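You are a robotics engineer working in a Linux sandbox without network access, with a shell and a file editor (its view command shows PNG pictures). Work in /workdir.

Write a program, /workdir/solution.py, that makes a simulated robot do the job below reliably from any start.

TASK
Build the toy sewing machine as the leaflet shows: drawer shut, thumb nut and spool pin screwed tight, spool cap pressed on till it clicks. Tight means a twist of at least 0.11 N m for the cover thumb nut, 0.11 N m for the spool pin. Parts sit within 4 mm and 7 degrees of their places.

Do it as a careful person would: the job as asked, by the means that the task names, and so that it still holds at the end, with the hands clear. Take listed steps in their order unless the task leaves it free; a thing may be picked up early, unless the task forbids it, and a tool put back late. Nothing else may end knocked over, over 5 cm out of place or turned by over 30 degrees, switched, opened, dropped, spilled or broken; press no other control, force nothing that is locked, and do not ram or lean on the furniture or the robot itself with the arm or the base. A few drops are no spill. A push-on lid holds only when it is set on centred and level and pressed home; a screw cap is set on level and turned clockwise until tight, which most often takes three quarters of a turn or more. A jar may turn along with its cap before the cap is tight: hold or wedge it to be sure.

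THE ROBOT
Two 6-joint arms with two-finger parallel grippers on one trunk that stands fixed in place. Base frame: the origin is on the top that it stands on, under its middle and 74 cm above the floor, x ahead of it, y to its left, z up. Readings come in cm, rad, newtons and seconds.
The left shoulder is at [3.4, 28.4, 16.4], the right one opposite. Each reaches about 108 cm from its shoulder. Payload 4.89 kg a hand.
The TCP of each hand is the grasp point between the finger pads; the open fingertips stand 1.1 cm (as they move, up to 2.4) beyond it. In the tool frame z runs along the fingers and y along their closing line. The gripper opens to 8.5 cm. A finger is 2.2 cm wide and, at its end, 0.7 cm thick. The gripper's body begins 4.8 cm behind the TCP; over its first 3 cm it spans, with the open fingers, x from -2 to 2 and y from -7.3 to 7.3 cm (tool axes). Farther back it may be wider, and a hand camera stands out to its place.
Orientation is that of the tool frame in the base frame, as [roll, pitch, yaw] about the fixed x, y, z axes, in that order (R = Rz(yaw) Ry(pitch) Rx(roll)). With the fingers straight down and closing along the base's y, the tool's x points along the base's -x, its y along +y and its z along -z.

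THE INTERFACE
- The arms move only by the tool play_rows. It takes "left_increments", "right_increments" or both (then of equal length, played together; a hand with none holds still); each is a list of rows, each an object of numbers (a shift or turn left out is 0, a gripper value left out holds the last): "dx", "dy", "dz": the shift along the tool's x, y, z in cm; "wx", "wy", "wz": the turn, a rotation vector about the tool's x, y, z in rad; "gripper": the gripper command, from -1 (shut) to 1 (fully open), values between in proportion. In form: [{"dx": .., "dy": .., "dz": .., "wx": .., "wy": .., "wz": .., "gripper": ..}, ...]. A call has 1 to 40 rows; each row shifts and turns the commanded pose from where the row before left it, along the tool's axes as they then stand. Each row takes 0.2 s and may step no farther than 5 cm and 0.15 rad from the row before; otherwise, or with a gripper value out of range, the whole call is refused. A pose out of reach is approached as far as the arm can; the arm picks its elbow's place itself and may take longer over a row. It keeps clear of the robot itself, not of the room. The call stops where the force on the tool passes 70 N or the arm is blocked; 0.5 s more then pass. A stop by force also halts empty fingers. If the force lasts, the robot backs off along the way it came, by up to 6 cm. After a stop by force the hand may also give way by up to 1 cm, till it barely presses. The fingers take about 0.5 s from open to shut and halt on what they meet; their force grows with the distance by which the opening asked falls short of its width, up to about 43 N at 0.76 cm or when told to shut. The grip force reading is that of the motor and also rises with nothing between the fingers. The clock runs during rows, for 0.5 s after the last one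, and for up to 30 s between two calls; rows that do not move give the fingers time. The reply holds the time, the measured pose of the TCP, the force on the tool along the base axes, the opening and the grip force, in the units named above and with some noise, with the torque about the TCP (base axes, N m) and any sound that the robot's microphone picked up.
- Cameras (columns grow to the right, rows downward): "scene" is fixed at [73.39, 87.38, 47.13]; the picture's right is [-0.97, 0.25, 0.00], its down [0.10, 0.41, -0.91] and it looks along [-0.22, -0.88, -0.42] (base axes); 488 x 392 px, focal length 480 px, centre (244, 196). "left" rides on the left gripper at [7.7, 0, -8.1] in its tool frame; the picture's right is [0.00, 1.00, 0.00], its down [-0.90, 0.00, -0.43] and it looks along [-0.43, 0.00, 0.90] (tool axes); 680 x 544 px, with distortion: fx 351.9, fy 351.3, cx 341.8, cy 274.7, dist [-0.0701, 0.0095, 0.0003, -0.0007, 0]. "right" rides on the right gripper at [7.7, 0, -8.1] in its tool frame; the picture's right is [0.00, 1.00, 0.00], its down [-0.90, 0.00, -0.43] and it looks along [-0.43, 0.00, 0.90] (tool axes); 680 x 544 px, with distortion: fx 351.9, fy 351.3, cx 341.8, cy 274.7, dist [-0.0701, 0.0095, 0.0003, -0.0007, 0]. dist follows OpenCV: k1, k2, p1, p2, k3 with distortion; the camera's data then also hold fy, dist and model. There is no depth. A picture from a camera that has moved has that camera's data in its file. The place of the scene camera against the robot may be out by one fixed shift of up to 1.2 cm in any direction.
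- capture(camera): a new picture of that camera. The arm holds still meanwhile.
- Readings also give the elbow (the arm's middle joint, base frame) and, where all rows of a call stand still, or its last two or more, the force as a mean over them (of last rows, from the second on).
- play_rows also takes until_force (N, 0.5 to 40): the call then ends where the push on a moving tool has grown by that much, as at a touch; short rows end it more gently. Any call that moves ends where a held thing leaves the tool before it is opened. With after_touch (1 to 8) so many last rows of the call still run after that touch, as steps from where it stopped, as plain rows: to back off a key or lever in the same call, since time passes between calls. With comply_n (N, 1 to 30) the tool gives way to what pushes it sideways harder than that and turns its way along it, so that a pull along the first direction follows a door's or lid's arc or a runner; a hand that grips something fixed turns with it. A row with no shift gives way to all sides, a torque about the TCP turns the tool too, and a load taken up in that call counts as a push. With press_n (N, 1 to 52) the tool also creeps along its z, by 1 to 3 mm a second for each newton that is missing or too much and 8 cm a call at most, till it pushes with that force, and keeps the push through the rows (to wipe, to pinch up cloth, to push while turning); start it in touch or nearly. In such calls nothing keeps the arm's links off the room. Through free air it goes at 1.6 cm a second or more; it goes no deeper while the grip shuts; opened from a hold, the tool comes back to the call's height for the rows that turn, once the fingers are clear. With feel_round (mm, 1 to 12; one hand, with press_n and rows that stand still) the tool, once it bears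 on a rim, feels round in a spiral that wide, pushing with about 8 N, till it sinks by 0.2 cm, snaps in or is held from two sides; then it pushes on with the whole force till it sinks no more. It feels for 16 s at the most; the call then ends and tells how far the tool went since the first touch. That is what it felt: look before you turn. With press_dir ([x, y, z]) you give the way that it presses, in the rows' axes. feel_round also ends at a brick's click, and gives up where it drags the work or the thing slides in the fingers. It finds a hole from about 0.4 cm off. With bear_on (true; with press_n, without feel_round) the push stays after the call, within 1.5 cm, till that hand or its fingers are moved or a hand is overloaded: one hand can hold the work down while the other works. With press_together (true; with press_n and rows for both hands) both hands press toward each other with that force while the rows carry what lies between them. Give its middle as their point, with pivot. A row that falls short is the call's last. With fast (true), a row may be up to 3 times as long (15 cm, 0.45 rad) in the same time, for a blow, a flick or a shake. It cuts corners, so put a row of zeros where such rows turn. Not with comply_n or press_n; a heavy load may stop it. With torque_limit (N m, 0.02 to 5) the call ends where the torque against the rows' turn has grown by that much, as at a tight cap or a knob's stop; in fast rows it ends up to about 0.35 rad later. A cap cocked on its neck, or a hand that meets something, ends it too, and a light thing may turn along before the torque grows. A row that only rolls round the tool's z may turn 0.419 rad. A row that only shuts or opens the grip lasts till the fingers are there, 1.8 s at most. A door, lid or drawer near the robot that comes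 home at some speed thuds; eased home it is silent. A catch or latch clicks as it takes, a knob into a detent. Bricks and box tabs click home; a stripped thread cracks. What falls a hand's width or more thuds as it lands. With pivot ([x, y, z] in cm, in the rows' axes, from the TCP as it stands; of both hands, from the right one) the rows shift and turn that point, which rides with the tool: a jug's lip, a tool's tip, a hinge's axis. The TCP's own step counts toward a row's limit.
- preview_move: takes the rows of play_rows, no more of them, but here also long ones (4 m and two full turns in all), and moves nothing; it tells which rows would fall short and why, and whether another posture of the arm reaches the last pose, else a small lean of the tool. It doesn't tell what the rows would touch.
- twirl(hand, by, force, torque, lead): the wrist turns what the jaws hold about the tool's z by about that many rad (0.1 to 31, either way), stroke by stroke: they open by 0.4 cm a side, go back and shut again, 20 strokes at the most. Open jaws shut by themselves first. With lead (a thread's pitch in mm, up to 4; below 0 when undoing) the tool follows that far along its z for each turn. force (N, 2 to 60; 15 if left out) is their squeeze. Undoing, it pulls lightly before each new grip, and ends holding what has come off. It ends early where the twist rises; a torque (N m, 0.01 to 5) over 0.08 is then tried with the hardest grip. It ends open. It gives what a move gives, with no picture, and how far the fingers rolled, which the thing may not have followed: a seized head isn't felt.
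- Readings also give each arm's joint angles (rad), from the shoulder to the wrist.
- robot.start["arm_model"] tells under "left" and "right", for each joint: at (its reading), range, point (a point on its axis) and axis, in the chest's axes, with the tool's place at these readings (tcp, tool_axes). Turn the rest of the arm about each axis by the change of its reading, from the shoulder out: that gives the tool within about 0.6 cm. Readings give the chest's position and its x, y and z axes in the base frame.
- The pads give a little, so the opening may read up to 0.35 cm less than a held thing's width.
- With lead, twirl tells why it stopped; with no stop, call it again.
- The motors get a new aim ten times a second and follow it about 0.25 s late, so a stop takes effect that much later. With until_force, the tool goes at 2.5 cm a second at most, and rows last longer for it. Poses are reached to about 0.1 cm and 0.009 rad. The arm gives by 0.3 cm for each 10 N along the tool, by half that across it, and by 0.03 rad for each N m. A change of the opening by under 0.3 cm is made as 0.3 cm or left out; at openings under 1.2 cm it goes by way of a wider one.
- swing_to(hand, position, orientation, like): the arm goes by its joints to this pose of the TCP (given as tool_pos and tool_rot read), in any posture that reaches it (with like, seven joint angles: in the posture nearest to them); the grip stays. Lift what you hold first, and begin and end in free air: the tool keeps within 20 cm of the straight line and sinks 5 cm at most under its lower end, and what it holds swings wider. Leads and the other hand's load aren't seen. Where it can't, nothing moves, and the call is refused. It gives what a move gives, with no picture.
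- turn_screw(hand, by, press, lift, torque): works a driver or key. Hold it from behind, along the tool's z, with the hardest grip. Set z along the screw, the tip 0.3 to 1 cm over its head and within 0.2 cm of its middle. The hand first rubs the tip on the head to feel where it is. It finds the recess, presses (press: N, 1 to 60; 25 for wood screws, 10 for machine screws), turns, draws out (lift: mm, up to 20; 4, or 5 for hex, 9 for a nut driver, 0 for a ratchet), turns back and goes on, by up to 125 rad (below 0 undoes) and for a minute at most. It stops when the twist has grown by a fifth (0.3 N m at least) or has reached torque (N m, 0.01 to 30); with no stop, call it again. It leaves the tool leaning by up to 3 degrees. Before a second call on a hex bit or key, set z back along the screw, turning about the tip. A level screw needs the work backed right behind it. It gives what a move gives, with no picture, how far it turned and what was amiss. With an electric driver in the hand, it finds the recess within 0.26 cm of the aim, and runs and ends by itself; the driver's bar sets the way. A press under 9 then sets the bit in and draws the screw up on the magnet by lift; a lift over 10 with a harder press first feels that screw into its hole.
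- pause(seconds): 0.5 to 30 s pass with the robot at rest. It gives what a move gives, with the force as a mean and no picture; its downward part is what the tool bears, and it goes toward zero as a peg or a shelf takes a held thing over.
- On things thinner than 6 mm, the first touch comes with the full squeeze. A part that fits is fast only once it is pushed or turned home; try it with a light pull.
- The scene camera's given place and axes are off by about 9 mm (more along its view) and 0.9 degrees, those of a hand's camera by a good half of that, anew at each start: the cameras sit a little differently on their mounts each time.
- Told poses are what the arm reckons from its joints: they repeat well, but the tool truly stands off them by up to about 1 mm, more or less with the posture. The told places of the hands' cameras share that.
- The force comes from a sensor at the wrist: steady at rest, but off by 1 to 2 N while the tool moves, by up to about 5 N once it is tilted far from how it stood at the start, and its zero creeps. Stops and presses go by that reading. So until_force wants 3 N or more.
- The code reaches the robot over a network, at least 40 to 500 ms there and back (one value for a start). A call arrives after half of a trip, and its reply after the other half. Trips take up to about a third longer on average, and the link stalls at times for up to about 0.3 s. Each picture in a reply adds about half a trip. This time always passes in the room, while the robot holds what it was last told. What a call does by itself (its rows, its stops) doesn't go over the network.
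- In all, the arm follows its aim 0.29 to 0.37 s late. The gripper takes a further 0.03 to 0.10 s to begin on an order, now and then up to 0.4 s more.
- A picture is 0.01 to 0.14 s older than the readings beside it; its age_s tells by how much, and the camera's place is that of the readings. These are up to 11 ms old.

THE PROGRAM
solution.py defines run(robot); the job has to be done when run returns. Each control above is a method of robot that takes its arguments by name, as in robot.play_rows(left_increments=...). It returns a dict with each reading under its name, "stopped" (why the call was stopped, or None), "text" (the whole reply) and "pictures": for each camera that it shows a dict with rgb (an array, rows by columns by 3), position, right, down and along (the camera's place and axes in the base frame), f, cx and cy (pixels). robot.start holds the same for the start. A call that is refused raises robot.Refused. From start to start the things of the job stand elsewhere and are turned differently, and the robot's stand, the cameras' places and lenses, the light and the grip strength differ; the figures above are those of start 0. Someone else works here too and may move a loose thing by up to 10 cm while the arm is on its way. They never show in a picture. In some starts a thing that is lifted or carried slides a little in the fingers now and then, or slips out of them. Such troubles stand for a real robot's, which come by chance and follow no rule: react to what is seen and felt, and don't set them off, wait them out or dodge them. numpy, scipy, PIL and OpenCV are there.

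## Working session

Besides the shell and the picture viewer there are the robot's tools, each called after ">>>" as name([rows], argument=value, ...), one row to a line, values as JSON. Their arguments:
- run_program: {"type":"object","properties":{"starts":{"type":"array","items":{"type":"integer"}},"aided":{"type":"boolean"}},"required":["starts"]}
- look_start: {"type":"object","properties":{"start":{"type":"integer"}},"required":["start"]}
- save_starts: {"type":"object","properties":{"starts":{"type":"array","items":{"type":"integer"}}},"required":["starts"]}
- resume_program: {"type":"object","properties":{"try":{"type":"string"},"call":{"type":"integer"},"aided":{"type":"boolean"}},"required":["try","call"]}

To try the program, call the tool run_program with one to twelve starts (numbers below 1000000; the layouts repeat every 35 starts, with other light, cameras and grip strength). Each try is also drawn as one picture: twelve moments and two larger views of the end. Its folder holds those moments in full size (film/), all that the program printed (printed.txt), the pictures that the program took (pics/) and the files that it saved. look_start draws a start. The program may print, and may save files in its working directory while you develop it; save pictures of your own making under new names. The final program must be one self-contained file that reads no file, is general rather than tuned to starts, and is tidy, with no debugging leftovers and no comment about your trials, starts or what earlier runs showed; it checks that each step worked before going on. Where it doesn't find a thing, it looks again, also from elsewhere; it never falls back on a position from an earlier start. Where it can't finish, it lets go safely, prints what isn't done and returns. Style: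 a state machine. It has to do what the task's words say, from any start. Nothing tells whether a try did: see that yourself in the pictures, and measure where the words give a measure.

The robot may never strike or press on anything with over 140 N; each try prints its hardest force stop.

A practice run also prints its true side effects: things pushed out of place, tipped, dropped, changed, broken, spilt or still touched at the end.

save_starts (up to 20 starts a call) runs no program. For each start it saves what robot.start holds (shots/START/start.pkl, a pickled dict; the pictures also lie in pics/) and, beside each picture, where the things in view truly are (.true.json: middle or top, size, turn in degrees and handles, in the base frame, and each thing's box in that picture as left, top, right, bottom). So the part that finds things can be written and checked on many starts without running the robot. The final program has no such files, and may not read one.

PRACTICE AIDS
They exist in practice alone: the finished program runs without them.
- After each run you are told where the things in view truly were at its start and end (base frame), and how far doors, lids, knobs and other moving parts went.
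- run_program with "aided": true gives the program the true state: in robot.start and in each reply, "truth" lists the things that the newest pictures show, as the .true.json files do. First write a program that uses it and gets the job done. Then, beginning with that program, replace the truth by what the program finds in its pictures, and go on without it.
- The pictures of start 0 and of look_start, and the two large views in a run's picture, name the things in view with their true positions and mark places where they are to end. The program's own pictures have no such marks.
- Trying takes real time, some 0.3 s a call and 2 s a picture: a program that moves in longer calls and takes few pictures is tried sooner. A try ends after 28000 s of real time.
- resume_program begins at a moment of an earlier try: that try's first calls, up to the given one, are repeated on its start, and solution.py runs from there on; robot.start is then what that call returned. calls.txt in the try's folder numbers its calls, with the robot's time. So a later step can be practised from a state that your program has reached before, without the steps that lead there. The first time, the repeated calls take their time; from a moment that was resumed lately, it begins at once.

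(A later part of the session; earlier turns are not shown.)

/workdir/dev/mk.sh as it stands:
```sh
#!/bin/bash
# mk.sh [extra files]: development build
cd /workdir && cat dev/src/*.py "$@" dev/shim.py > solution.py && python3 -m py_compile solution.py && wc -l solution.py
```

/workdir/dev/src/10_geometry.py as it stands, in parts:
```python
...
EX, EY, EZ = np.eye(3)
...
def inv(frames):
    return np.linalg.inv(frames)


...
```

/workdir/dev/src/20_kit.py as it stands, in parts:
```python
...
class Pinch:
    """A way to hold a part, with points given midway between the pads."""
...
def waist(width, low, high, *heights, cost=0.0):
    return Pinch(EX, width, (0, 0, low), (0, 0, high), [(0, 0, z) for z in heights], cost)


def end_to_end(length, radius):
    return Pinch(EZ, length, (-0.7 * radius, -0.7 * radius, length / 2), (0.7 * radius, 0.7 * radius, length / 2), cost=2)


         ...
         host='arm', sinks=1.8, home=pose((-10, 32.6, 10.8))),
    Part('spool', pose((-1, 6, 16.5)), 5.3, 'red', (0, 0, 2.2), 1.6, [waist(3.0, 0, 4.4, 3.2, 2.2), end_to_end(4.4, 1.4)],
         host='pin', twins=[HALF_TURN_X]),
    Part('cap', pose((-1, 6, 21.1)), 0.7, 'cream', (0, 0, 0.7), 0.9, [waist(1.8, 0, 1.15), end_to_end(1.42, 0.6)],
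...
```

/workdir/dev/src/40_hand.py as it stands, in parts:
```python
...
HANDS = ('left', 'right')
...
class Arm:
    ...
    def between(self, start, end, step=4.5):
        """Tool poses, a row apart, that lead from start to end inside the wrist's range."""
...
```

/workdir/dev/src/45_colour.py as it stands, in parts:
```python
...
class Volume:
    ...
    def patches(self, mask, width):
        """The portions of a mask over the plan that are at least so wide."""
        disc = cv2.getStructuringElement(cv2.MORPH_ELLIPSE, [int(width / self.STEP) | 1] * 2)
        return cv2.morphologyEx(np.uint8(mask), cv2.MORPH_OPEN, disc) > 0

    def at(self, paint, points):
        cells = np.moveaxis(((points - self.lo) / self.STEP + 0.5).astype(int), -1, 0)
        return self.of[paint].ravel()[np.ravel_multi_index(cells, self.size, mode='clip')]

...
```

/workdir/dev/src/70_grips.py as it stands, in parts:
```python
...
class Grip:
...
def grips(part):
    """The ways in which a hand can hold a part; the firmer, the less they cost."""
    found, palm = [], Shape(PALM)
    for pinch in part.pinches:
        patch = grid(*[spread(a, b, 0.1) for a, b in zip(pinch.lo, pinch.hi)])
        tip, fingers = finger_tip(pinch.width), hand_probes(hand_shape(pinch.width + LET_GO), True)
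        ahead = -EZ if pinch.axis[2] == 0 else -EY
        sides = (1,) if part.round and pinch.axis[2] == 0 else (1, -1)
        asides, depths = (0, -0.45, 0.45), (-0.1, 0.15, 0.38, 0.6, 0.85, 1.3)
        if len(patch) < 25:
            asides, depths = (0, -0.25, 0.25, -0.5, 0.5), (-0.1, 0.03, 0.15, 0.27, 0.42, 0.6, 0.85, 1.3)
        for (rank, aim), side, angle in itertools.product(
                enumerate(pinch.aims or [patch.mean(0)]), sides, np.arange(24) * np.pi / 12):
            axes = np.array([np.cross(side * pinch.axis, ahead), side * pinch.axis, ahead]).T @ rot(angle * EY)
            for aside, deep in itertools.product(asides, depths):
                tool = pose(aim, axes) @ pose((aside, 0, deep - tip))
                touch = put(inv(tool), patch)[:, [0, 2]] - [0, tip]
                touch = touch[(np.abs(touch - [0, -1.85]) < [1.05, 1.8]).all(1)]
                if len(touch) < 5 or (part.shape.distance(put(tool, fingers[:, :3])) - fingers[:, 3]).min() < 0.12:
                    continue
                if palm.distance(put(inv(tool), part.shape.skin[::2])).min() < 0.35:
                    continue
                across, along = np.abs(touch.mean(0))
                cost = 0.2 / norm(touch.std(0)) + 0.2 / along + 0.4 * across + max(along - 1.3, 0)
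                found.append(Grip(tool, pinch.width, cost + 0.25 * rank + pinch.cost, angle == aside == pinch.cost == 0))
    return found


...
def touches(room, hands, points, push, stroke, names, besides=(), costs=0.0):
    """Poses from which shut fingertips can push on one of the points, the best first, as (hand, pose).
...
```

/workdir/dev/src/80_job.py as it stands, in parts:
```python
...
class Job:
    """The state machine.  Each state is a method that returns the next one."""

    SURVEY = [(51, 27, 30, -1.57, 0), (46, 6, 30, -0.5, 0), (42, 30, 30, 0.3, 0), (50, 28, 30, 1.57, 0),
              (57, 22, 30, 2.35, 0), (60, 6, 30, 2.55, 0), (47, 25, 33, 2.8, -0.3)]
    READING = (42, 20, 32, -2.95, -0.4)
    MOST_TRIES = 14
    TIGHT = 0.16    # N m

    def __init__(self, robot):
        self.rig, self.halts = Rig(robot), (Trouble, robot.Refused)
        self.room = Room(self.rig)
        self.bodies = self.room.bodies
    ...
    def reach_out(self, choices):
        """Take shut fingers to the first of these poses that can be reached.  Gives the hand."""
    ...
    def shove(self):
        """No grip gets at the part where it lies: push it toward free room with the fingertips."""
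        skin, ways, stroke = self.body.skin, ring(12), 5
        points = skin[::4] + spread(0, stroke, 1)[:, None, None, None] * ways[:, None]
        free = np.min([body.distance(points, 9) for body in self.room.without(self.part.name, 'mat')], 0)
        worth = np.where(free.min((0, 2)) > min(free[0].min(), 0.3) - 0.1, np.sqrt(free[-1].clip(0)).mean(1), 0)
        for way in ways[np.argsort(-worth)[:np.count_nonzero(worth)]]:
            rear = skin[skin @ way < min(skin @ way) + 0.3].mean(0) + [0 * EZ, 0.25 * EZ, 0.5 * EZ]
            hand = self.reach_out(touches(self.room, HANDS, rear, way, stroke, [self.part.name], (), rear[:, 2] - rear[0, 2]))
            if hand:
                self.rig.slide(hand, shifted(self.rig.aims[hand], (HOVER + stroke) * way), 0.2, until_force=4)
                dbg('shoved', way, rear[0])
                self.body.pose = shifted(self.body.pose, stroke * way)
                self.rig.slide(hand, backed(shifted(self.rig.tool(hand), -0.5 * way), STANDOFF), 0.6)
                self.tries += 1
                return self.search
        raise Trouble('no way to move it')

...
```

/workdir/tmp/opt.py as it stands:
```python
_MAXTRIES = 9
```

```bash
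cd /workdir && python3 - <<'EOF'
from dev.ed import *
sub(80,"(47, 25, 33, 2.8, -0.3)","(47, 25, 33, 2.6, -0.3)")
EOF
cat dev/src/10_geometry.py; grep -n "dbg" dev/src/[1-7]*.py
```

```text
"""Build the toy sewing machine with two arms.

Every thing on the table has a small solid model.  The models are found in the
hand cameras' pictures by their colours, fitted by their edges, and then serve
to plan grips and ways that touch nothing else.  A state machine (class Job)
takes the parts through the leaflet's steps and checks each of them.

Lengths are in cm and angles in rad.  A pose is a 4 x 4 matrix.
"""
import contextlib
import functools
import itertools
from dataclasses import dataclass, field

import cv2
import numpy as np
from scipy import ndimage
from scipy.spatial import KDTree
from scipy.spatial.transform import Rotation

# ------------------------------------------------------------------ geometry

EX, EY, EZ = np.eye(3)


def rot(vector):
    """Rotation matrices for rotation vectors."""
    return Rotation.from_rotvec(vector).as_matrix()


def rotvec(matrix):
    return Rotation.from_matrix(matrix).as_rotvec()


def pose(place=(0, 0, 0), axes=np.eye(3)):
    place, axes = np.asarray(place, float), np.asarray(axes, float)
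    out = np.zeros(np.broadcast_shapes(place.shape[:-1], axes.shape[:-2]) + (4, 4))
    out[..., :3, :3], out[..., :3, 3], out[..., 3, 3] = axes, place, 1
    return out


def inv(frames):
    return np.linalg.inv(frames)


def put(frames, points):
    """Points of a frame, or of several frames, in the outer frame."""
    return points @ np.swapaxes(frames[..., :3, :3], -1, -2) + frames[..., None, :3, 3]


def shifted(frames, by):
    return pose(by) @ frames


def nudged(frames, twist):
    """Frames shifted by twist[:3] and turned about their origins by twist[3:]."""
    return pose(frames[..., :3, 3] + twist[..., :3], rot(twist[..., 3:]) @ frames[..., :3, :3])


def twist_between(a, b):
    return np.r_[b[:3, 3] - a[:3, 3], rotvec(b[:3, :3] @ a[:3, :3].T)]


def norm(v):
    return np.sqrt(np.einsum('...i,...i', v, v))


def dot(a, b):
    return np.einsum('...i,...i', a, b)


def unit(v):
    return v / (norm(v)[..., None] + 1e-12)


def swing(a, b):
    """The least rotation that takes direction a to direction b."""
    axis = np.cross(a, b)
    if norm(axis) < 1e-9:
        axis = 1e-9 * np.cross(a, np.eye(3)[np.argmin(np.abs(a))])
    return rot(axis / norm(axis) * np.arctan2(norm(axis), a @ b))


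def spread(lo, hi, step):
    """Evenly spaced values from lo to hi, both included."""
    return np.linspace(lo, hi, int(np.ceil(abs(hi - lo) / step - 0.013)) + 1)


def middles(lo, hi, step):
    ends = np.linspace(lo, hi, max(1, int(abs(hi - lo) / step + 0.513)) + 1)
    return (ends[1:] + ends[:-1]) / 2


def ring(count):
    angles = np.arange(count) * 2 * np.pi / count
    return np.c_[np.cos(angles), np.sin(angles), np.zeros(count)]


def grid(*axes):
    return np.stack(np.meshgrid(*axes, indexing='ij'), -1).reshape(-1, len(axes))


@dataclass
class Box:
    """A block, or with no paint a recess, by its spans along x, y and z."""
    x: tuple
    y: tuple
    z: tuple
    paint: str = None

    @property
    def ends(self):
        return np.sort(np.array([self.x, self.y, self.z], float)).T


@dataclass
class Turned:
    """A turned piece along z: (radius, z, paint from here on), bottom to top."""
    profile: list
    at: tuple = (0, 0)


@dataclass
class Hole:
    """The mouth of a bore."""
    at: tuple
    facing: np.ndarray
    radius: float


@dataclass
class Seam:
    """A closed line on a flat face."""
    corners: list
    facing: np.ndarray


def peg(x, y, radius, foot, top, paint, bevel=0.0):
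    tip = [(radius, top - bevel, paint)] + [(radius - bevel, top, paint)] * (bevel > 0)
    return Turned([(0, foot, paint), (radius, foot, paint), *tip, (0, top, paint)], (x, y))


class Shape:
    """A rigid model: solids for clearance and hiding, edges and skin for seeing."""

    def __init__(self, *pieces, step=0.3):
        self.pieces, self.step = pieces, step
        solids = []
        for piece in pieces:
            if isinstance(piece, Box) and piece.paint:
                solids.append([*piece.ends.mean(0), *np.ptp(piece.ends, axis=0) / 2, 0])
            elif isinstance(piece, Turned):
                for (r0, z0, _), (r1, z1, _) in itertools.pairwise(piece.profile):
                    if z1 > z0 and min(r0, r1) > 0:
                        solids.append([*piece.at, (z0 + z1) / 2, *[min(r0, r1)] * 2, (z1 - z0) / 2, 1])
        solids = np.array(solids, np.float32)
        self.mid, self.half, self.round = solids[:, :3], solids[:, 3:6], solids[:, 6] > 0
        self.lo, self.hi = (self.mid - self.half).min(0), (self.mid + self.half).max(0)
        self.centre, self.size = (self.lo + self.hi) / 2.0, self.hi - self.lo
        self.reach = norm(self.size) / 2
        self._edges, self._limbs, self._skin = [np.zeros((0, 13))], [np.zeros((0, 5))], []
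        for piece in pieces:
            {Box: self._add_box, Turned: self._add_turned, Hole: self._add_hole,
             Seam: self._add_seam}[type(piece)](piece)
        self.edges, self.limbs = np.vstack(self._edges), np.vstack(self._limbs)
        skin = np.vstack(self._skin)
        skin = skin[self.distance(skin[:, :3] + 0.03 * skin[:, 3:6]) > 0]
        self.skin, self.normals, self.paints = skin[:, :3], skin[:, 3:6], skin[:, 6].astype(int)

    @staticmethod
    def _table(points, *columns):
        wide = [np.broadcast_to(c, (len(points), np.shape(c)[-1] if np.ndim(c) else 1)) for c in columns]
        return np.hstack([points, *wide])

    def _in_blocks(self, points):
        inside = np.zeros(len(points), bool)
        for box in self.pieces:
            if isinstance(box, Box):
                inside[((points > box.ends[0]) & (points < box.ends[1])).all(1)] = bool(box.paint)
        return inside

    def _add_box(self, box):
        ends = box.ends
        for i, j, k in ((0, 1, 2), (1, 2, 0), (2, 0, 1)):
            along, u, v = np.eye(3)[[i, j, k]]
            points = grid(middles(*ends[:, i], self.step), ends[:, j], ends[:, k]) @ [along, u, v]
            signs = grid([-1, 1], [-1, 1])
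            full = np.array([self._in_blocks(points + 0.02 * (a * u + b * v)) for a, b in signs]).T
            out = -full.astype(float) @ signs
            rounded = points - 0.025 * out @ [u, v]
            table = self._table(rounded, along, out[:, :1] * u, out[:, 1:] * v, 1)
            self._edges.append(table[full.sum(1) % 2 == 1])
            for side, level in zip((-1, 1), ends[:, i] if box.paint else ()):
                points = grid([level], spread(*ends[:, j], self.step), spread(*ends[:, k], self.step))
                self._skin.append(self._table(points @ [along, u, v], side * along, PAINTS.index(box.paint)))

    def _add_turned(self, piece):
        foot, before = np.array([*piece.at, 0.0]), None
        for (r0, z0, paint), (r1, z1, _) in itertools.pairwise(piece.profile):
            length = np.hypot(r1 - r0, z1 - z0)
            out = np.array([z1 - z0, r0 - r1]) / length
            if before:
                way = ring(self._count(r0))
                crease = paint != before[1] or out @ before[0] < 0.75 and max(length, before[2]) > 0.2
                sides = [way * n[0] + EZ * n[1] for n in (before[0], out)]
                self._edges.append(self._table(foot + way * r0 + EZ * z0, np.cross(EZ, way), *sides, crease))
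            for t in middles(0, 1, min(self.step, 0.3) / length):
                r, z = r0 + t * (r1 - r0), z0 + t * (z1 - z0)
                way = ring(self._count(r))
                self._skin.append(self._table(foot + way * r + EZ * z, way * out[0] + EZ * out[1],
                                              PAINTS.index(paint)))
                if z1 - z0 > 0.13:
                    self._limbs.append([[*piece.at, z, r, (r1 - r0) / (z1 - z0)]])
            before = out, paint, length

    def _add_hole(self, hole):
        way = ring(16) @ swing(EZ, hole.facing).T
        self._edges.append(self._table(hole.at + way * hole.radius, np.cross(hole.facing, way),
                                       hole.facing, hole.facing, 1))

    def _add_seam(self, seam):
        for a, b in zip(np.array(seam.corners), np.roll(seam.corners, 1, axis=0)):
            points = a + middles(0, 1, self.step / norm(b - a))[:, None] * (b - a)
            self._edges.append(self._table(points, unit(b - a), seam.facing, seam.facing, 1))

    def _count(self, radius):
        return max(12, int(2 * np.pi * radius / self.step))

    def distance(self, points):
        """How far points of the shape's frame lie outside it."""
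        x, y, z = (np.abs(points[..., i, None].astype(np.float32) - self.mid[:, i]) for i in range(3))
        x, y = (np.where(self.round, np.hypot(x, y), x) - self.half[:, 0],
                np.where(self.round, np.float32(-9), y - self.half[:, 1]))
        z -= self.half[:, 2]
        outside = np.sqrt(np.maximum(x, 0) ** 2 + np.maximum(y, 0) ** 2 + np.maximum(z, 0) ** 2)
        return (outside + np.minimum(np.maximum(np.maximum(x, y), z), 0)).min(-1)

    def hides(self, points, eyes, grown):
        """Which lines of sight, given in the shape's frame, pass through it."""
        sight = unit(eyes - points)
        ahead = np.maximum(dot(self.centre - points, sight), 0)
        hidden = norm(points + ahead[:, None] * sight - self.centre) < self.reach + 2 * abs(grown)
        start = points[hidden].astype(np.float32).T[..., None] - self.mid.T[:, None]
        way = sight[hidden].astype(np.float32).T[..., None] + np.float32(1e-9)
        half = np.maximum(self.half + np.float32(grown), 0).T
        mid, span = -start / way, half[:, None] / np.abs(way)
        enter, leave = (mid - span).max(0), (mid + span).min(0)
        if self.round.any():
            flat = way[0] ** 2 + way[1] ** 2
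            mid = -(start[0] * way[0] + start[1] * way[1]) / flat
            span = np.sqrt(np.maximum(mid ** 2 - (start[0] ** 2 + start[1] ** 2 - half[0] ** 2) / flat, 0))
            enter = np.where(self.round, np.maximum(enter, mid - span), enter)
            leave = np.where(self.round, np.minimum(leave, mid + span), leave)
        far = norm(eyes - points)[hidden, None] - 4.8
        hidden[hidden] = (np.minimum(leave, far) > np.maximum(enter, 0)).any(1)
        return hidden

    def outline(self, eyes, most=None):
        """Edge points seen from eyes: (which eye, which sample, point, tangent)."""
        point, tangent, side_a, side_b, crease = np.split(self.edges, [3, 6, 9, 12], axis=1)
        a, b = (eyes @ side.T > dot(point, side) for side in (side_a, side_b))
        eye, sample = np.nonzero((a ^ b) | (a & (crease.T > 0)))
        found = [(eye, sample, point[sample], tangent[sample])]
        axis, radius, slope = self.limbs[:, :3], self.limbs[:, 3], self.limbs[:, 4]
        rel = eyes[:, None] - axis
        cosine = (radius + slope * rel[..., 2]) / (np.hypot(rel[..., 0], rel[..., 1]) + 1e-9)
        eye, sample = np.nonzero(np.abs(cosine) < 0.9)
        for n, side in enumerate((-1, 1)):
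            angle = np.arctan2(rel[eye, sample, 1], rel[eye, sample, 0]) + side * np.arccos(cosine[eye, sample])
            way = np.c_[np.cos(angle), np.sin(angle), 0 * angle]
            found.append((eye, len(point) + 2 * sample + n, axis[sample] + way * radius[sample, None],
                          unit(way * slope[sample, None] + EZ)))
        eye, sample, point, tangent = map(np.concatenate, zip(*found))
        if most:
            keep = sample * 0.618034 % 1 * len(eye) < most * len(eyes)
            eye, sample, point, tangent = eye[keep], sample[keep], point[keep], tangent[keep]
        seen = ~self.hides(point, eyes[eye], -0.03)
        return eye[seen], sample[seen], point[seen], tangent[seen]


@dataclass(eq=False)
class Body:
    """A shape at a pose."""
    shape: Shape
    pose: np.ndarray

    @property
    def centre(self):
        return put(self.pose, self.shape.centre[None])[0]

    @property
    def skin(self):
        return put(self.pose, self.shape.skin)

    def distance(self, points, limit):
        """How far points lie outside the body, counted up to limit."""
        local = (points - self.pose[:3, 3]) @ self.pose[:3, :3]
        near = ((local > self.shape.lo - limit) & (local < self.shape.hi + limit)).all(-1)
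        out = np.full(points.shape[:-1], float(limit))
        out[near] = np.minimum(self.shape.distance(local[near]), limit)
        return out

    def hides(self, points, eye, grown=-0.04):
        back = inv(self.pose)
        return self.shape.hides(put(back, points), put(back, eye[None]), grown)


dev/src/60_room.py:249:                dbg('look: no way', hand)
```

```bash
cd /workdir && cat dev/src/30_vision.py dev/src/45_colour.py
```

```text
# ------------------------------------------------------------ fitting by edges

# How far a fit may shift a thing along the room's axes and turn it about them.
FREE = (1, 1, 1, 0.4, 0.4, 0.4)
LEVEL = (1, 1, 0.01, 1e-4, 1e-4, 0.1)
LOOSE = (0.2, 0.2, 0.1, 0.03, 0.03, 0.03)
GUIDED = (0.05, 0.05, 0.05, 0.005, 0.005, 0.005)


class View:
    """A hand camera's picture, with the hands that may be in the way."""

    def __init__(self, picture, mount, grey, screens):
        self.rgb, self.mount, self.grey, self.screens = picture['rgb'], mount, grey, screens
        axes = Rotation.from_matrix(np.array([picture[k] for k in ('right', 'down', 'along')]).T).as_matrix()
        self.told = pose(picture['position'], axes)
        self.trim = np.zeros(6)
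        self.focal = np.array([picture['f'], picture.get('fy', picture['f'])])
        self.middle = np.array([picture['cx'], picture['cy']])
        self.lens = picture.get('dist', np.zeros(5))
        smooth = cv2.GaussianBlur(self.rgb.astype(np.float32), (0, 0), 0.7)
        gx, gy = (cv2.Sobel(smooth, -1, a, 1 - a, scale=1 / 8) for a in (1, 0))
        tensor = np.dstack([dot(gx, gx), dot(gx, gy), dot(gy, gy)])
        self.tensor = tensor / np.float32(1.5 + 4 * np.median(tensor[..., 0] + tensor[..., 2]))
        self.colours = None

    @property
    def pose(self):
        """The told pose, set right for the camera's mount and for this posture."""
        return nudged(self.told @ pose(self.mount[:3], rot(self.mount[3:])), self.trim)

    def project(self, points):
        """Pixels of points, and which of them lie in the picture."""
        camera = self.pose
        local = (points - camera[:3, 3]) @ camera[:3, :3]
        depth = np.maximum(local[..., 2], 1e-3)
        x, y = local[..., 0] / depth, local[..., 1] / depth
        k1, k2, p1, p2, k3 = self.lens
        rr = np.minimum(x * x + y * y, 2.5)
        gain = 1 + rr * (k1 + rr * (k2 + rr * k3)) + 2 * (p1 * y + p2 * x)
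        pixels = np.stack([x * gain + p2 * rr, y * gain + p1 * rr], -1) * self.focal + self.middle
        height, width = self.rgb.shape[:2]
        u, v = pixels[..., 0], pixels[..., 1]
        return pixels, (depth > 2) & (rr < 2.5) & (u > 3) & (v > 3) & (u < width - 4) & (v < height - 4)

    def sees(self, points, others=()):
        """Which points are in the picture and not behind a hand or one of the others."""
        seen = self.project(points)[1]
        eye = self.pose[:3, 3]
        if not seen.any():
            return seen
        centre = points[seen].mean(0)
        reach, way = norm(points[seen] - centre).max(), unit(eye - centre)
        for body, grown in [(b, -0.06) for b in others] + [(b, 0.04) for b in self.screens]:
            rel = body.centre - centre
            if norm(rel - way * max(rel @ way, 0)) < reach + body.shape.reach:
                seen[seen] = ~body.hides(points[seen], eye, grown)
        return seen


def sample(image, pixels):
    """Values of an image of up to four channels between its pixels."""
    flat = pixels.reshape(-1, 2).astype(np.float32)
    padded = np.pad(flat, ((0, -len(flat) % 256 + 256), (0, 0))).reshape(-1, 256, 2)
    values = cv2.remap(image, padded, None, cv2.INTER_LINEAR, borderMode=cv2.BORDER_REPLICATE)
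    return values.reshape(-1, *image.shape[2:])[:len(flat)].reshape(*pixels.shape[:-1], *image.shape[2:])


@dataclass
class Matches:
    """Model edge points and the picture's nearest edges."""
    guess: np.ndarray     # which pose the point belongs to
    sample: np.ndarray    # which of the model's samples it is
    point: np.ndarray
    slope: np.ndarray     # pixels across the edge for each cm that the point moves
    offset: np.ndarray    # pixels to the edge found
    clear: np.ndarray     # how distinct that edge is, 0 to 1
    profile: np.ndarray   # the same for each pixel of the line searched

    def support(self, blur=0.9):
        return self.clear * np.exp(-0.5 * (self.offset / blur) ** 2)

    def rows(self, origin):
        return np.hstack([self.slope, np.cross(self.point - origin, self.slope)])


def match_edges(view, shape, poses, radius, others=(), most=None):
    camera = view.pose
    eyes = np.einsum('hji,hj->hi', poses[:, :3, :3], camera[:3, 3] - poses[:, :3, 3])
    guess, which, point, tangent = shape.outline(eyes, most)
    point = np.einsum('nij,nj->ni', poses[guess, :3, :3], point) + poses[guess, :3, 3]
    tangent = np.einsum('nij,nj->ni', poses[guess, :3, :3], tangent)
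    across = np.cross(tangent, unit(point - camera[:3, 3]))
    keep = (norm(across) > 0.25) & view.sees(point, others)
    guess, which, point, tangent, across = (a[keep] for a in (guess, which, point, tangent, unit(across)))
    pixel, ahead, aside = view.project(np.array([point, point + 0.01 * tangent, point + 0.01 * across]))[0]
    along = unit(ahead - pixel)
    normal = along[:, ::-1] * [1, -1]
    steps = np.arange(-radius - 1, radius + 2)
    tensor = sample(view.tensor, pixel[:, None] + normal[:, None] * steps[:, None])
    nx, ny = normal.T.astype(np.float32)[..., None]
    power = tensor[..., 0] * nx * nx + 2 * tensor[..., 1] * nx * ny + tensor[..., 2] * ny * ny
    power = np.maximum(power, 1e-6)
    clear = (power / (1 + power + 6 * (tensor[..., 0] + tensor[..., 2] - power)))[:, 1:-1]
    clear *= (power[:, 1:-1] >= power[:, :-2]) & (power[:, 1:-1] > power[:, 2:])
    best = np.argmax(clear * power[:, 1:-1] ** 0.1 * np.exp(-(steps[1:-1] / radius) ** 2), 1)
    n = np.arange(len(best))
    a, b, c = (np.log(power[n, best + i]) for i in range(3))
    offset = steps[best + 1] + np.clip(0.5 * (c - a) / np.maximum(2 * b - a - c, 1e-6), -0.5, 0.5)
    slope = across * dot(aside - pixel, normal)[:, None] / 0.01
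    return Matches(guess, which, point, slope, offset, clear[n, best], clear)


def weights(matches, radius):
    return matches.clear ** 2 / (1 + (matches.offset / (0.35 * radius)) ** 2)


def hunt(shape, poses, views, others=(), reach=0.5):
    """Move guesses that may be out by some reach to where most of their edges meet one."""
    dice, out = np.random.default_rng(0), poses @ pose(shape.centre)
    nearest = min(norm(view.pose[:3, 3] - out[0, :3, 3]) for view in views)
    radius = int(np.clip(2.4 * reach * views[0].focal[0] / nearest, 6, 30))
    found = [match_edges(view, shape, poses, radius, others, 400 // len(views)) for view in views]
    guess, profile = (np.concatenate([getattr(f, key) for f in found]) for key in ('guess', 'profile'))
    rows = np.vstack([f.rows(out[f.guess, :3, 3]) for f in found]).astype(np.float32)
    give = reach * np.repeat([1, 1 / max(shape.reach, 2.5)], 3)
    best = np.zeros((len(poses), 8, 6))
    for size in (1, 0.6, 0.35, 0.2, 0.1):
        bell = 0.5 * (np.arange(-8, 9)[None] / (0.8 + 0.15 * size * radius)) ** 2
        soft = np.exp(ndimage.grey_dilation(np.log(np.pad(profile, ((0, 1), (3, 3))) + 1e-3), structure=-bell))
        for g in range(len(poses)):
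            own = np.nonzero(guess == g)[0]
            tried = np.vstack([best[g], np.repeat(best[g], 30, 0) + dice.normal(0, size, (240, 6)) * give])
            at = np.clip(np.float32(tried) @ rows[own].T + (radius + 3.5), 0, 2 * radius + 6).astype(int)
            best[g] = tried[np.argsort(-soft[own, at].sum(1), kind='stable')[:8]]
    return nudged(out, best[:, 0]) @ pose(-shape.centre)


def refine(shape, poses, views, others=(), radii=(6, 4, 3, 2, 2), give=FREE):
    """Fit several guesses at a shape's pose, each by itself.

    Gives the poses, the share of their edges that the pictures bear out, and
    how many edge points were in view.
    """
    poses = poses @ pose(shape.centre)
    back, count = pose(-shape.centre), len(poses)
    for radius in radii:
        normal = np.tile(np.diag(np.array(give) ** -2.0) * radius ** 2, (count, 1, 1))
        pull = np.zeros((count, 6))
        for view in views:
            found = match_edges(view, shape, poses @ back, radius, others, 80 if count > 6 else None)
            rows = found.rows(poses[found.guess, :3, 3])
            share = (found.guess == np.arange(count)[:, None]) * weights(found, radius)
            normal += (share @ (rows[:, :, None] * rows[:, None]).reshape(-1, 36)).reshape(-1, 6, 6)
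            pull += share @ (rows * found.offset[:, None])
        poses = nudged(poses, np.linalg.solve(normal, pull[..., None])[..., 0])
    return (poses @ back, *edge_support(shape, poses @ back, views, others))


def edge_support(shape, poses, views, others=(), blur=0.9):
    """For each pose, the share of its edges that is borne out, and how many points were in view.

    The direction with the least support weighs most, so that a long straight
    line does not pass for a thing.
    """
    borne, seen = np.zeros((2, len(poses), 3, 3))
    for view in views:
        found = match_edges(view, shape, poses, int(2 * blur + 1), others)
        across = unit(found.slope)
        square = (across[:, :, None] * across[:, None]).reshape(-1, 9)
        own = found.guess == np.arange(len(poses))[:, None]
        borne += ((own * found.support(blur)) @ square).reshape(-1, 3, 3)
        seen += (own @ square).reshape(-1, 3, 3)
    count = np.trace(seen, axis1=1, axis2=2)
    mean = np.trace(borne, axis1=1, axis2=2) / (count + 5)
    floor = (1 + 0.01 * count)[:, None, None] * np.eye(3)
    least = np.linalg.eigvals(np.linalg.solve(seen + floor, borne + floor * mean[:, None, None])).real.min(1)
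    return np.sqrt(mean * np.abs(least)), count


def adjust(groups, views, others=(), radii=(4, 3, 2, 2), mounts=()):
    """Fit bodies and cameras to each other.

    A group is (bodies that move as one, how far they may: shift and turn along
    the first one's axes).  Each view may give a little, as the arm's true posture
    does, and the given camera mounts are set right as well.
    """
    give = [g for _, g in groups] + [[0.04] * 3 + [0.0008] * 3] * len(views)
    give += [[0.4] * 3 + [0.01] * 3] * len(mounts)
    stiffness = np.diag(np.ravel(give) ** -2.0)
    for g, (bodies, _) in enumerate(groups):
        axes, own = np.kron(np.eye(2), bodies[0].pose[:3, :3]), slice(6 * g, 6 * g + 6)
        stiffness[own, own] = axes @ stiffness[own, own] @ axes.T
    state = [np.zeros(6) for _ in groups] + [v.trim for v in views] + list(mounts)
    everything = [b for bodies, _ in groups for b in bodies] + list(others)
    for radius in radii:
        normal, pull = stiffness.copy(), -stiffness @ np.ravel(state)
        for (g, (bodies, _)), (v, view) in itertools.product(enumerate(groups), enumerate(views)):
            camera = view.pose
            for body in bodies:
                found = match_edges(view, body.shape, body.pose[None], radius,
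                                    [b for b in everything if b is not body])
                by_camera = -found.rows(camera[:3, 3])
                blocks = {g: found.rows(bodies[0].centre), len(groups) + v: by_camera}
                for m, mount in enumerate(mounts, len(groups) + len(views)):
                    if mount is view.mount:
                        blocks[m] = (by_camera.reshape(-1, 3) @ camera[:3, :3]).reshape(-1, 6)
                rows = np.hstack(list(blocks.values()))
                slots = np.concatenate([6 * b + np.arange(6) for b in blocks])
                weighted = rows.T * weights(found, radius) / (0.6 * radius) ** 2
                normal[np.ix_(slots, slots)] += weighted @ rows
                pull[slots] += weighted @ found.offset
        steps = np.linalg.solve(normal, pull).reshape(-1, 6)
        for value, step in zip(state, steps):
            value += step
        for (bodies, _), step in zip(groups, steps):
            pivot = pose(bodies[0].centre)
            for body in bodies:
                body.pose = nudged(pivot, step) @ inv(pivot) @ body.pose
    return np.sqrt(np.diag(np.linalg.inv(normal))).reshape(-1, 6)[:len(groups)]


# -------------------------------------------------------------------- colours

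def likeness(tints, paint):
    """How well tints go with a paint, 0 to 1."""
    pale, deep, scatter = (np.float32(v) for v in TINTS[paint])
    way = deep - pale
    miss = tints - pale - np.clip((tints - pale) @ way / (way @ way), 0, 1)[..., None] * way
    return np.exp(-0.5 * dot(miss, miss) / scatter ** 2)


def shades(rgb):
    """Tint and log brightness."""
    logs = np.log(rgb + np.float32(10))
    return np.stack([logs[..., 0] - logs[..., 1], logs[..., 1] - logs[..., 2], logs.mean(-1)], -1)


class Colours:
    """What differs from the mat and the table in a view, at half its size."""

    def __init__(self, view, mat):
        self.view, self.eye = view, view.pose[:3, 3]
        rgb = cv2.pyrDown(view.rgb).astype(np.float32)
        pixels = 2.0 * grid(*map(np.arange, rgb.shape[:2]))[:, None, ::-1]
        flat = cv2.undistortPoints((pixels - view.middle) / view.focal, np.eye(3), np.array(view.lens, float))
        rays = unit(np.c_[flat[:, 0], np.ones(len(flat))]) @ view.pose[:3, :3].T
        self.ground = self.eye + rays * (self.eye[2] - 0.5) / np.maximum(-rays[:, 2:], 0.02)
        self.size = rgb.shape[:2]
        beyond = (np.abs(put(inv(mat.pose), self.ground)) - MAT.hi)[:, :2].max(1).reshape(self.size)
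        self.open = ~self.covered(view.screens, 0.5)
        on_mat, on_table = self.open & (beyond < -1.2), self.open & (beyond > 0.8)
        grey = rgb[on_mat & (rgb.max(2) < 250) & (np.abs(shades(rgb)[..., :2]).max(2) < 0.25)]
        if len(grey) > 5000:
            view.grey[:] = np.median(grey / (grey.mean(1, keepdims=True) + 1), 0)
        rgb /= view.grey
        shade = shades(rgb)
        self.tints = np.ascontiguousarray(shade[..., :2])
        self.like = {paint: likeness(self.tints, paint) for paint in PAINTS}
        self.odd = 1 - np.max([self.like[paint] for paint in ('mat', 'wood', 'pink')], 0)
        self.plain = on_mat | on_table
        strange = []
        for zone, paint in ((on_mat, 'mat'), (on_table, 'wood')):
            near, wide = (shade - self._usual(rgb, zone * self.like[paint], span) for span in (5.5, 13))
            apart = np.dstack([near / np.float32([0.12, 0.16, 0.2]), np.maximum(wide[..., 2], 0) / 0.08])
            strange.append(1 - self.like[paint] ** 0.3 * np.exp(-0.5 * dot(apart, apart)))
            self.odd[zone] = strange[-1][zone]
        rim = ~self.plain
        self.odd[rim] = (np.minimum(*strange) * (1 - self.like['pink']))[rim]

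    def _usual(self, rgb, weight, span):
        """The ground's shade about each pixel, over a span in cm."""
        scale = min(25 / (span * self.view.focal[0] / 2 / self.eye[2]), 1)
        small = cv2.resize(np.dstack([rgb * weight[..., None], weight]) + np.float32(1e-6), None,
                           fx=scale, fy=scale, interpolation=cv2.INTER_AREA)
        small += 0.1 * cv2.blur(small, (25, 25)) + 0.001 * small.mean((0, 1))
        middle = cv2.medianBlur(np.uint8(np.clip(small[..., :3] / small[..., 3:] / 1.2, 0, 255)), 25)
        return shades(cv2.resize(middle * np.float32(1.2), self.size[::-1]))

    def covered(self, bodies, grown):
        coarse = self.ground.reshape(*self.size, 3)[::2, ::2]
        mask = np.any([body.hides(coarse.reshape(-1, 3), self.eye, grown) for body in bodies], 0)
        return cv2.pyrUp(np.float32(mask).reshape(coarse.shape[:2]), dstsize=self.size[::-1]) > 0.3

    def evidence(self, known):
        """How much each pixel counts: not where a known body explains it."""
        weight = np.where(self.plain, 1, np.maximum(self.odd, 0.3)) * self.open
        for body in known:
            mask = self.covered([body], 0.25)
            own = [self.like[PAINTS[p]][mask] ** 0.2 for p in set(body.shape.paints)]
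            weight[mask] *= 0 if body.shape is LEAFLET else (1 - np.max(own, 0)) * self.odd[mask]
        return weight.astype(np.float32)


class Volume:
    """For each paint, how well the views agree that a spot lies in a thing of that paint."""

    STEP = 0.4

    def __init__(self, views, known, paints, lo, hi):
        self.lo = np.array(lo, np.float32)
        axes = [np.arange(a, b, self.STEP) for a, b in zip(lo, hi)]
        self.size = nx, ny, nz = [len(a) for a in axes]
        coarse = grid(*[a[0] + 2 * self.STEP * np.arange(len(a) // 2 + 1) for a in axes[:2]], axes[2])
        totals = np.zeros((len(paints) + 1, nx, ny * nz), np.float32)
        for view in views:
            colours = view.colours
            weight = colours.evidence(known)
            pixels, inside = view.project(coarse)
            maps = [cv2.pyrUp(np.float32(np.where(inside, p / 2, -1e5)).reshape(nx // 2 + 1, -1, nz))
                    [:nx, :ny].reshape(nx, -1) for p in pixels.T]
            images = [weight * colours.odd * (1 + colours.like.get(p, 1)) / 2 for p in paints] + [weight]
            for total, image in zip(totals, images):
                total += cv2.remap(np.float32(image), *maps, cv2.INTER_LINEAR)
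        self.of = {p: (total / (totals[-1] + 0.8)).reshape(self.size) ** 2 for p, total in zip(paints, totals)}
        self.seen = totals[-1].reshape(self.size)[..., 0] > 0.8
        self.plan = grid(*axes[:2], [0]).reshape(nx, ny, 3)

    def patches(self, mask, width):
        """The portions of a mask over the plan that are at least so wide."""
        disc = cv2.getStructuringElement(cv2.MORPH_ELLIPSE, [int(width / self.STEP) | 1] * 2)
        return cv2.morphologyEx(np.uint8(mask), cv2.MORPH_OPEN, disc) > 0

    def at(self, paint, points):
        cells = np.moveaxis(((points - self.lo) / self.STEP + 0.5).astype(int), -1, 0)
        return self.of[paint].ravel()[np.ravel_multi_index(cells, self.size, mode='clip')]

    def peaks(self, paint, radius, allowed, count):
        """The middles of the most distinct blobs of a paint."""
        inner, outer = (cv2.GaussianBlur(self.of[paint], (0, 0), k * radius / self.STEP) for k in (0.55, 1.9))
        blob = ndimage.uniform_filter1d(inner - 1.1 * outer, 3, axis=2)
        plan, found = blob.max(2) * allowed, []
        while len(found) < count and plan.max() > 0.01:
            i, j = np.unravel_index(plan.argmax(), plan.shape)
            found.append(self.lo + self.STEP * np.array([i, j, blob[i, j].argmax()]))
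            cv2.circle(plan, (int(j), int(i)), int((1.2 + radius) / self.STEP), 0, -1)
        return found

    def guesses(self, part, place, mat):
        """Unlike poses in which a part fills the blob at a place: lying flat, leaning, or raised."""
        dice, shape = np.random.default_rng(0), part.shape
        some = np.linspace(0, len(shape.skin) - 1, 100).astype(int)
        skin, normals = shape.skin[some] - part.heart, shape.normals[some]
        probes = np.vstack([skin - 0.1 * normals, skin + 0.7 * normals]).astype(np.float32)

        def fill(frames, raised):
            points = put(frames.astype(np.float32), probes)
            sunk = (ground(mat, points[:, :100]) - points[:, :100, 2]).max(1) + 0.12
            lift = np.maximum(sunk, 0) if raised else sunk
            frames[:, 2, 3] += lift
            points[..., 2] += lift[:, None]
            values = self.at(part.paint, points)
            return values[:, :100].mean(1) - 0.6 * values[:, 100:].mean(1)

        found = []
        for leaning, raised, count in ((0, False, 10), (1, False, 10), (1, True, 4)):
            axes = rot(dice.uniform(0, 7, (72, 1)) * EZ) @ np.tile(SQUARE_TURNS, (3, 1, 1))
            give = np.r_[[part.girth] * 3, leaning, leaning, 1]
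            frames = nudged(pose(place, axes), dice.normal(0, 0.3, (72, 6)) * give)
            score = fill(frames, raised)
            for size in np.geomspace(0.5, 0.03, 70):
                tried = nudged(frames, dice.normal(0, size, (72, 6)) * give)
                new = fill(tried, raised)
                frames[new > score], score = tried[new > score], np.maximum(new, score)
            found.append(part.distinct(frames[np.argsort(-score)] @ pose(-part.heart), count))
        return np.vstack(found)


def ground(mat, points):
    """The height of the mat or the table under points."""
    local = np.abs((points - mat.pose[:3, 3]) @ mat.pose[:3, :2])
    return MAT.hi[2] * ((local[..., 0] < MAT.hi[0]) & (local[..., 1] < MAT.hi[1]))


def paint_support(shape, poses, views, others=()):
    """For each pose, how well the pictures' colours go with the shape's paints."""
    some = np.linspace(0, len(shape.skin) - 1, 150).astype(int)
    normals = shape.normals[some] @ np.swapaxes(poses[:, :3, :3], 1, 2)
    points = put(poses, shape.skin[some])
    total, count = np.zeros((2, len(poses)))
    for view in views:
        facing = dot(normals, unit(view.pose[:3, 3] - points))
        weight = facing * (facing > 0.35) * view.sees(points.reshape(-1, 3), others).reshape(facing.shape)
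        tints = shades(sample(view.rgb, view.project(points)[0]) / view.grey)[..., :2]
        for paint in set(shape.paints[some]):
            own = shape.paints[some] == paint
            total += (likeness(tints[:, own], PAINTS[paint]) ** 0.2 * weight[:, own]).sum(1)
        count += weight.sum(1)
    return total / (count + 1)
```

```bash
cd /workdir && cat dev/src/50_find.py
```

```text
# ------------------------------------------------------------ finding things

def yellowness(views, points):
    """How yellow points look on average; wood is yellow, the mat and paper are not."""
    total, count = np.zeros((2, len(points)))
    for view in views:
        seen = view.sees(points)
        _, green, blue = np.log(sample(view.rgb, view.project(points[seen])[0]) + 12.0).T
        total[seen] += np.clip(green - blue, -0.05, 0.3)
        count[seen] += 1
    return (total + 0.02) / (count + 0.1)


def find_oblong(image, corner, step, size, yaws, rim=3.0):
    """The level pose of the oblong that stands out most from its rim in a plan of the table."""
    half = int((np.hypot(*size) / 2 + 1.5 * rim) / step)
    cells = grid(*[np.arange(-half, half + 1) * step] * 2, [0])
    best = -np.inf, None
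    for yaw in yaws:
        out = (np.abs(cells @ rot(EZ * yaw))[:, :2] - np.array(size) / 2).max(1).reshape(2 * half + 1, -1)
        kernel = np.clip(-out / step, -1, 1) * (out < rim) * (out > -2 * rim)
        kernel = np.where(kernel > 0, kernel / kernel[kernel > 0].sum(), kernel / -kernel[kernel < 0].sum())
        score = cv2.filter2D(image, -1, kernel, borderType=cv2.BORDER_REPLICATE)
        if score.max() > best[0]:
            cell = np.unravel_index(score.argmax(), score.shape)
            best = score.max(), pose(corner + step * np.r_[cell, 0], rot(EZ * yaw))
    return best[1]


def find_mat_and_base(views, mounts):
    """Find the mat and the base on it, and set the cameras' mounts right by them."""
    xs, ys = spread(15, 85, 0.5), spread(-65, 65, 0.5)
    plan = [yellowness(views, grid(xs, ys, [z])).reshape(len(xs), -1) for z in (1, 3.2)]
    mat = Body(MAT, find_oblong(-plan[0], [xs[0], ys[0], 0], 0.5, (29, 76), spread(-0.6, 0.6, 0.015)))
    on_mat = mat.distance(grid(xs, ys, [1]), 3).reshape(len(xs), -1) < 0.5
    place = find_oblong(np.where(on_mat, plan[1], np.median(plan[1][on_mat])), [xs[0], ys[0], 1], 0.5,
                        (12.5, 22.5), spread(-1.56, 1.56, 0.04))
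    base = Body(Shape(Box((-6, 6), (-11, 11), (0, 3.2), 'wood'), step=0.7), place)
    adjust([([mat], LEVEL), ([base], LEVEL)], views, radii=(20, 16, 13, 10, 8, 6), mounts=mounts)
    either = base.pose @ pose(axes=rot([0 * EZ, np.pi * EZ]))
    base = Body(BASE, either[np.argmax(edge_support(BASE, either, views, blur=2)[0])])
    adjust([([mat], LEVEL), ([base], LEVEL)], views, radii=(6, 4, 3, 2, 2), mounts=mounts)
    return mat, base


def find_leaflet(views, mat):
    """Find the leaflet by its lower edge, which stands on the table behind the mat."""
    xs, ys = spread(-45, -15, 0.5), spread(-50, 50, 0.5)
    plan = yellowness(views, put(mat.pose, grid(xs, ys, [0.5]))).reshape(len(xs), -1)
    plan[-2:] = np.percentile(plan, 80)
    white = np.percentile(plan, 80) - np.pad(plan, ((0, 10), (0, 0)), 'edge')
    guesses = grid(spread(-35, -14.5, 0.5), spread(-25, 25, 0.5), spread(-0.36, 0.36, 0.03))
    probes = np.vstack([grid([-1], spread(-20, 20, 2), [1]), grid([1], spread(-20, 20, 2), [-1]),
                        grid([-1, -2, -3], [-20, 20], [1]), grid([-1, -2, -3], [-23, 23], [-1])])
    x, y, yaw = guesses.T[..., None]
    x, y = (x + probes[:, 0] * np.cos(yaw) - probes[:, 1] * np.sin(yaw),
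            y + probes[:, 0] * np.sin(yaw) + probes[:, 1] * np.cos(yaw))
    score = ndimage.map_coordinates(white, [2 * (x - xs[0]), 2 * (y - ys[0])], order=1) @ probes[:, 2]
    best = guesses[np.argsort(-score)[:40:5]]
    poses = mat.pose @ pose(best * [1, 1, 0], rot(best * EZ)) @ LEAFLET_LEAN
    poses, support, _ = refine(LEAFLET, poses, views, radii=(14, 10, 7, 5, 3, 2), give=LEVEL)
    return Body(LEAFLET, poses[np.argmax(support)]), support.max()


def best_views(views, place, count):
    """A few views that show a place from near and from different sides."""
    showing, chosen = [v for v in views if v.sees(place[None])[0]], []
    sights = np.reshape([v.pose[:3, 3] - place for v in showing], (-1, 3))
    cost = np.log(norm(sights))
    for _ in range(min(count, len(showing))):
        best = np.argmin(cost)
        chosen.append(showing[best])
        cost += 0.4 * np.exp(12 * (unit(sights) @ unit(sights[best]) - 1))
        cost[best] = np.inf
    return chosen


def hovering(shape, poses, others):
    """How far poses stand off the table and the other bodies; below 0 they are sunk into one."""
    points = put(poses, shape.skin[::3])
    gaps = np.min([points[..., 2]] + [body.distance(points, 1) for body in others if body.shape is MAT], 0).min(1)
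    for body in others:
        gaps = np.minimum(gaps, np.maximum(body.distance(points, 1).min(1), 0))
    return gaps


def settled(shape, frame, others):
    """A pose set square to the level and down on what is beneath it."""
    up = SQUARE_TURNS[:, 2] @ frame[:3, :3].T
    middle = pose(put(frame, shape.centre[None])[0])
    frame = middle @ pose(axes=swing(up[np.argmax(up[:, 2])], EZ)) @ inv(middle) @ frame
    return shifted(frame, -EZ * hovering(shape, frame[None], others))


def best_fit(part, poses, views, others, reach=0.5, rounds=2):
    """The best pose at rest that guesses and their lookalikes lead to, and its score from 0 to 1."""
    kept = poses[:0]
    for _ in range(rounds):
        poses = np.vstack([kept, hunt(part.shape, poses, views, others, reach)])
        poses, edges, seen = refine(part.shape, poses, views, others, (4, 3, 2))
        resting = 0.55 + 0.45 * np.exp(-0.5 * (hovering(part.shape, poses, others) / 0.27) ** 2)
        score = edges * resting * paint_support(part.shape, poses, views, others)
        order = np.argsort(-(score - 0.45 * score.max()) * seen)
        best = part.distinct(poses[order], 2)
        poses = np.vstack([best[0] @ part.lookalikes, best[1:]])
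        kept = np.array([*best, *[settled(part.shape, frame, others) for frame in poses]])
        if score.max() < 0.1:
            break
    return best[0], score[order[0]]


def find_rings(part, views, mat, lo, hi, count):
    """Upright poses at which the views show circles like a round part's top."""
    step, found = 0.1, []
    xs, ys = (np.arange(a, b, 2 * step) for a, b in zip(lo[:2], hi[:2]))
    cells = grid(*[np.arange(-20, 21) * step] * 2).reshape(41, 41, 2) @ [1j, 1]
    rims = {r for r, z, _ in part.shape.pieces[0].profile if r > 0 and z > part.shape.hi[2] - 0.01}
    kernel = sum(np.exp(-0.5 * ((abs(cells) - r) / step) ** 2) / r for r in rims) * np.exp(2j * np.angle(cells))
    for floor in (0, MAT.hi[2]):
        plan, total = grid(xs, ys, [floor + part.shape.hi[2]]), 0
        for view in views:
            pixels, inside = view.project(plan)
            pixels = cv2.pyrUp(np.float32(np.where(inside[:, None], pixels, -1e5)).reshape(len(xs), -1, 2))
            image = cv2.remap(view.rgb, pixels, None, cv2.INTER_LINEAR)
            gx, gy = (cv2.Sobel(image, cv2.CV_32F, a, 1 - a, scale=1 / 8) for a in (1, 0))
            xx, xy, yy = dot(gx, gx), dot(gx, gy), dot(gy, gy)
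            total += np.array([(xx - yy) / (xx + yy + 40), 2 * xy / (xx + yy + 40), pixels[..., 0] > 0])
        score = sum(cv2.filter2D(t / (total[2] + 1), -1, k) for t, k in zip(total, (kernel.real, kernel.imag)))
        score = score[::2, ::2] * (ground(mat, plan) == floor).reshape(len(xs), -1)
        for i, j in zip(*np.nonzero((score == ndimage.maximum_filter(score, 15)) & (score > 0))):
            found.append((-score[i, j], xs[i], ys[j], floor))
    return pose(np.reshape(sorted(found), (-1, 4))[:count, 1:])


def overlap(one, another):
    """Whether two bodies take up much of the same room."""
    if norm(one.centre - another.centre) > one.shape.reach + another.shape.reach:
        return False
    return any((a.distance(b.skin[::3], 1) < 0.1).mean() > 0.42 for a, b in ((one, another), (another, one)))


class Search:
    """Looks for parts in a set of views, keeping every sighting until the best ones fit together."""

    SURE, LEAST = 0.3, 0.18

    def __init__(self, views, names, bodies):
        self.views, self.names, self.mat = views, names, bodies['mat']
        self.known = [body for name, body in bodies.items() if name not in names]
        self.sightings, self.tried = [], {name: [] for name in names}

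    def best(self, least):
        """For as many parts as may be, a sighting that clashes with no better one."""
        chosen = {}
        for score, name, body in sorted(self.sightings, key=lambda s: -s[0] * s[2].shape.reach ** 0.3):
            if score > least and name not in chosen and not any(overlap(body, b) for b in chosen.values()):
                chosen[name] = body
        return chosen

    def consider(self, name, poses, rivals=True, **options):
        part = PARTS[name]
        views = best_views(self.views, put(poses[0], part.heart[None])[0], 6)
        if not views:
            return
        fitted, score = best_fit(part, poses, views, self.known, **options)
        body = Body(part.shape, fitted)
        sunk = any((known.distance(body.skin[::3], 1) < -0.3).mean() > 0.3 for known in self.known)
        if score < 0.13 or sunk or any(overlap(body, known) for known in self.known if known.shape in SHAPES.values()):
            return
        self.sightings.append((score, name, body))
        if rivals:
            self.consider_rivals(body)

    def consider_rivals(self, body):
        """Try the other parts of about that size in a body's place."""
        for name in self.names:
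            part = PARTS[name]
            if part.shape is not body.shape and np.abs(part.shape.size - body.shape.size).max() < 1.1:
                turned = pose(body.centre, body.pose[:3, :3] @ SQUARE_TURNS) @ pose(-part.shape.centre)
                self.consider(name, part.distinct(turned, 6), rivals=False)

    def scan(self, lo, hi, counts):
        """Try the blobs between two corners, more of them in each round, for the parts still in doubt."""
        for view in self.views:
            view.colours = view.colours or Colours(view, self.mat)
        for count in counts:
            sure = self.best(self.SURE)
            wanted = [PARTS[name] for name in self.names if name not in sure]
            if not wanted:
                break
            known = [body for body in self.known if body is not self.mat] + list(sure.values())
            volume = Volume(self.views, known, sorted({part.paint for part in wanted}), lo, hi)
            for part in wanted:
                if part.paint == 'any' and not self.tried[part.name]:
                    for upright in find_rings(part, self.views, self.mat, lo, hi, 3):
                        self.consider(part.name, upright[None], reach=0.3)
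                for place in volume.peaks(part.paint, part.girth, volume.seen, count):
                    if part.name in self.best(self.SURE) or any(norm(place - p) < 0.5 for p in self.tried[part.name]):
                        continue
                    self.tried[part.name].append(place)
                    self.consider(part.name, volume.guesses(part, place, self.mat))
        return self.best(self.LEAST)


def find_clutter(views, mat, known):
    """Posts that stand for whatever wide thing, such as a cloth, lies on the table beside the mat."""
    for view in views:
        view.colours = Colours(view, mat)
    spots = put(mat.pose, grid(spread(-34, 20, 1), spread(-70, 70, 1), [3]))
    total, count = np.zeros((2, len(spots)))
    for view in views:
        seen = view.sees(spots, known)
        plain = np.max([view.colours.like[paint] for paint in ('mat', 'wood', 'pink', 'brown', 'cream')], 0)
        total[seen] += sample(np.float32(plain < 0.3), view.project(spots[seen])[0] / 2)
        count[seen] += 1
    odd = ((total > 0.5 * count + 0.6) & (mat.distance(spots, 9) > 3)).reshape(55, -1)
    wide = ndimage.binary_opening(ndimage.binary_closing(odd), np.ones((7, 7)))
    posts = [peg(x, y, 3, 0, 8, 'yellow') for x, y, _ in spots.reshape(55, -1, 3)[::4, ::4][wide[::4, ::4]]]
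    return Body(Shape(*posts, step=3), pose()) if posts else None
```

```bash
cd /workdir && python3 - <<'EOF'
from dev.ed import *
between(45,"    def patches(","    def at(","")
sub(20,"""    return Pinch(EZ, length, (-0.7 * radius, -0.7 * radius, length / 2), (0.7 * radius, 0.7 * radius, length / 2), cost=2)""",
"""    half = 0.7 * radius
    return Pinch(EZ, length, (-half, -half, length / 2), (half, half, length / 2), cost=2)""")
sub(20,"""1.6, [waist(3.0, 0, 4.4, 3.2, 2.2), end_to_end(4.4, 1.4)],
         host='pin',""","""1.6,
         [waist(3.0, 0, 4.4, 3.2, 2.2), end_to_end(4.4, 1.4)], host='pin',""")
sub(70,"""                found.append(Grip(tool, pinch.width, cost + 0.25 * rank + pinch.cost, angle == aside == pinch.cost == 0))""",
"""                axial = angle == aside == pinch.cost == 0
                found.append(Grip(tool, pinch.width, cost + 0.25 * rank + pinch.cost, axial))""")
sub(80,"""            hand = self.reach_out(touches(self.room, HANDS, rear, way, stroke, [self.part.name], (), rear[:, 2] - rear[0, 2]))""",
"""            heights = rear[:, 2] - rear[0, 2]
            hand = self.reach_out(touches(self.room, HANDS, rear, way, stroke, [self.part.name], (), heights))""")
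sub(30,"""
    return np.sqrt(np.diag(np.linalg.inv(normal))).reshape(-1, 6)[:len(groups)]""","")
EOF
grep -n "= adjust\|(adjust" dev/src/*.py; python3 dev/final.py tmp/clean.py; dev/mk.sh tmp/opt.py
```

```text
unused in adjust {'value'}
2545 lines
2637 solution.py
```

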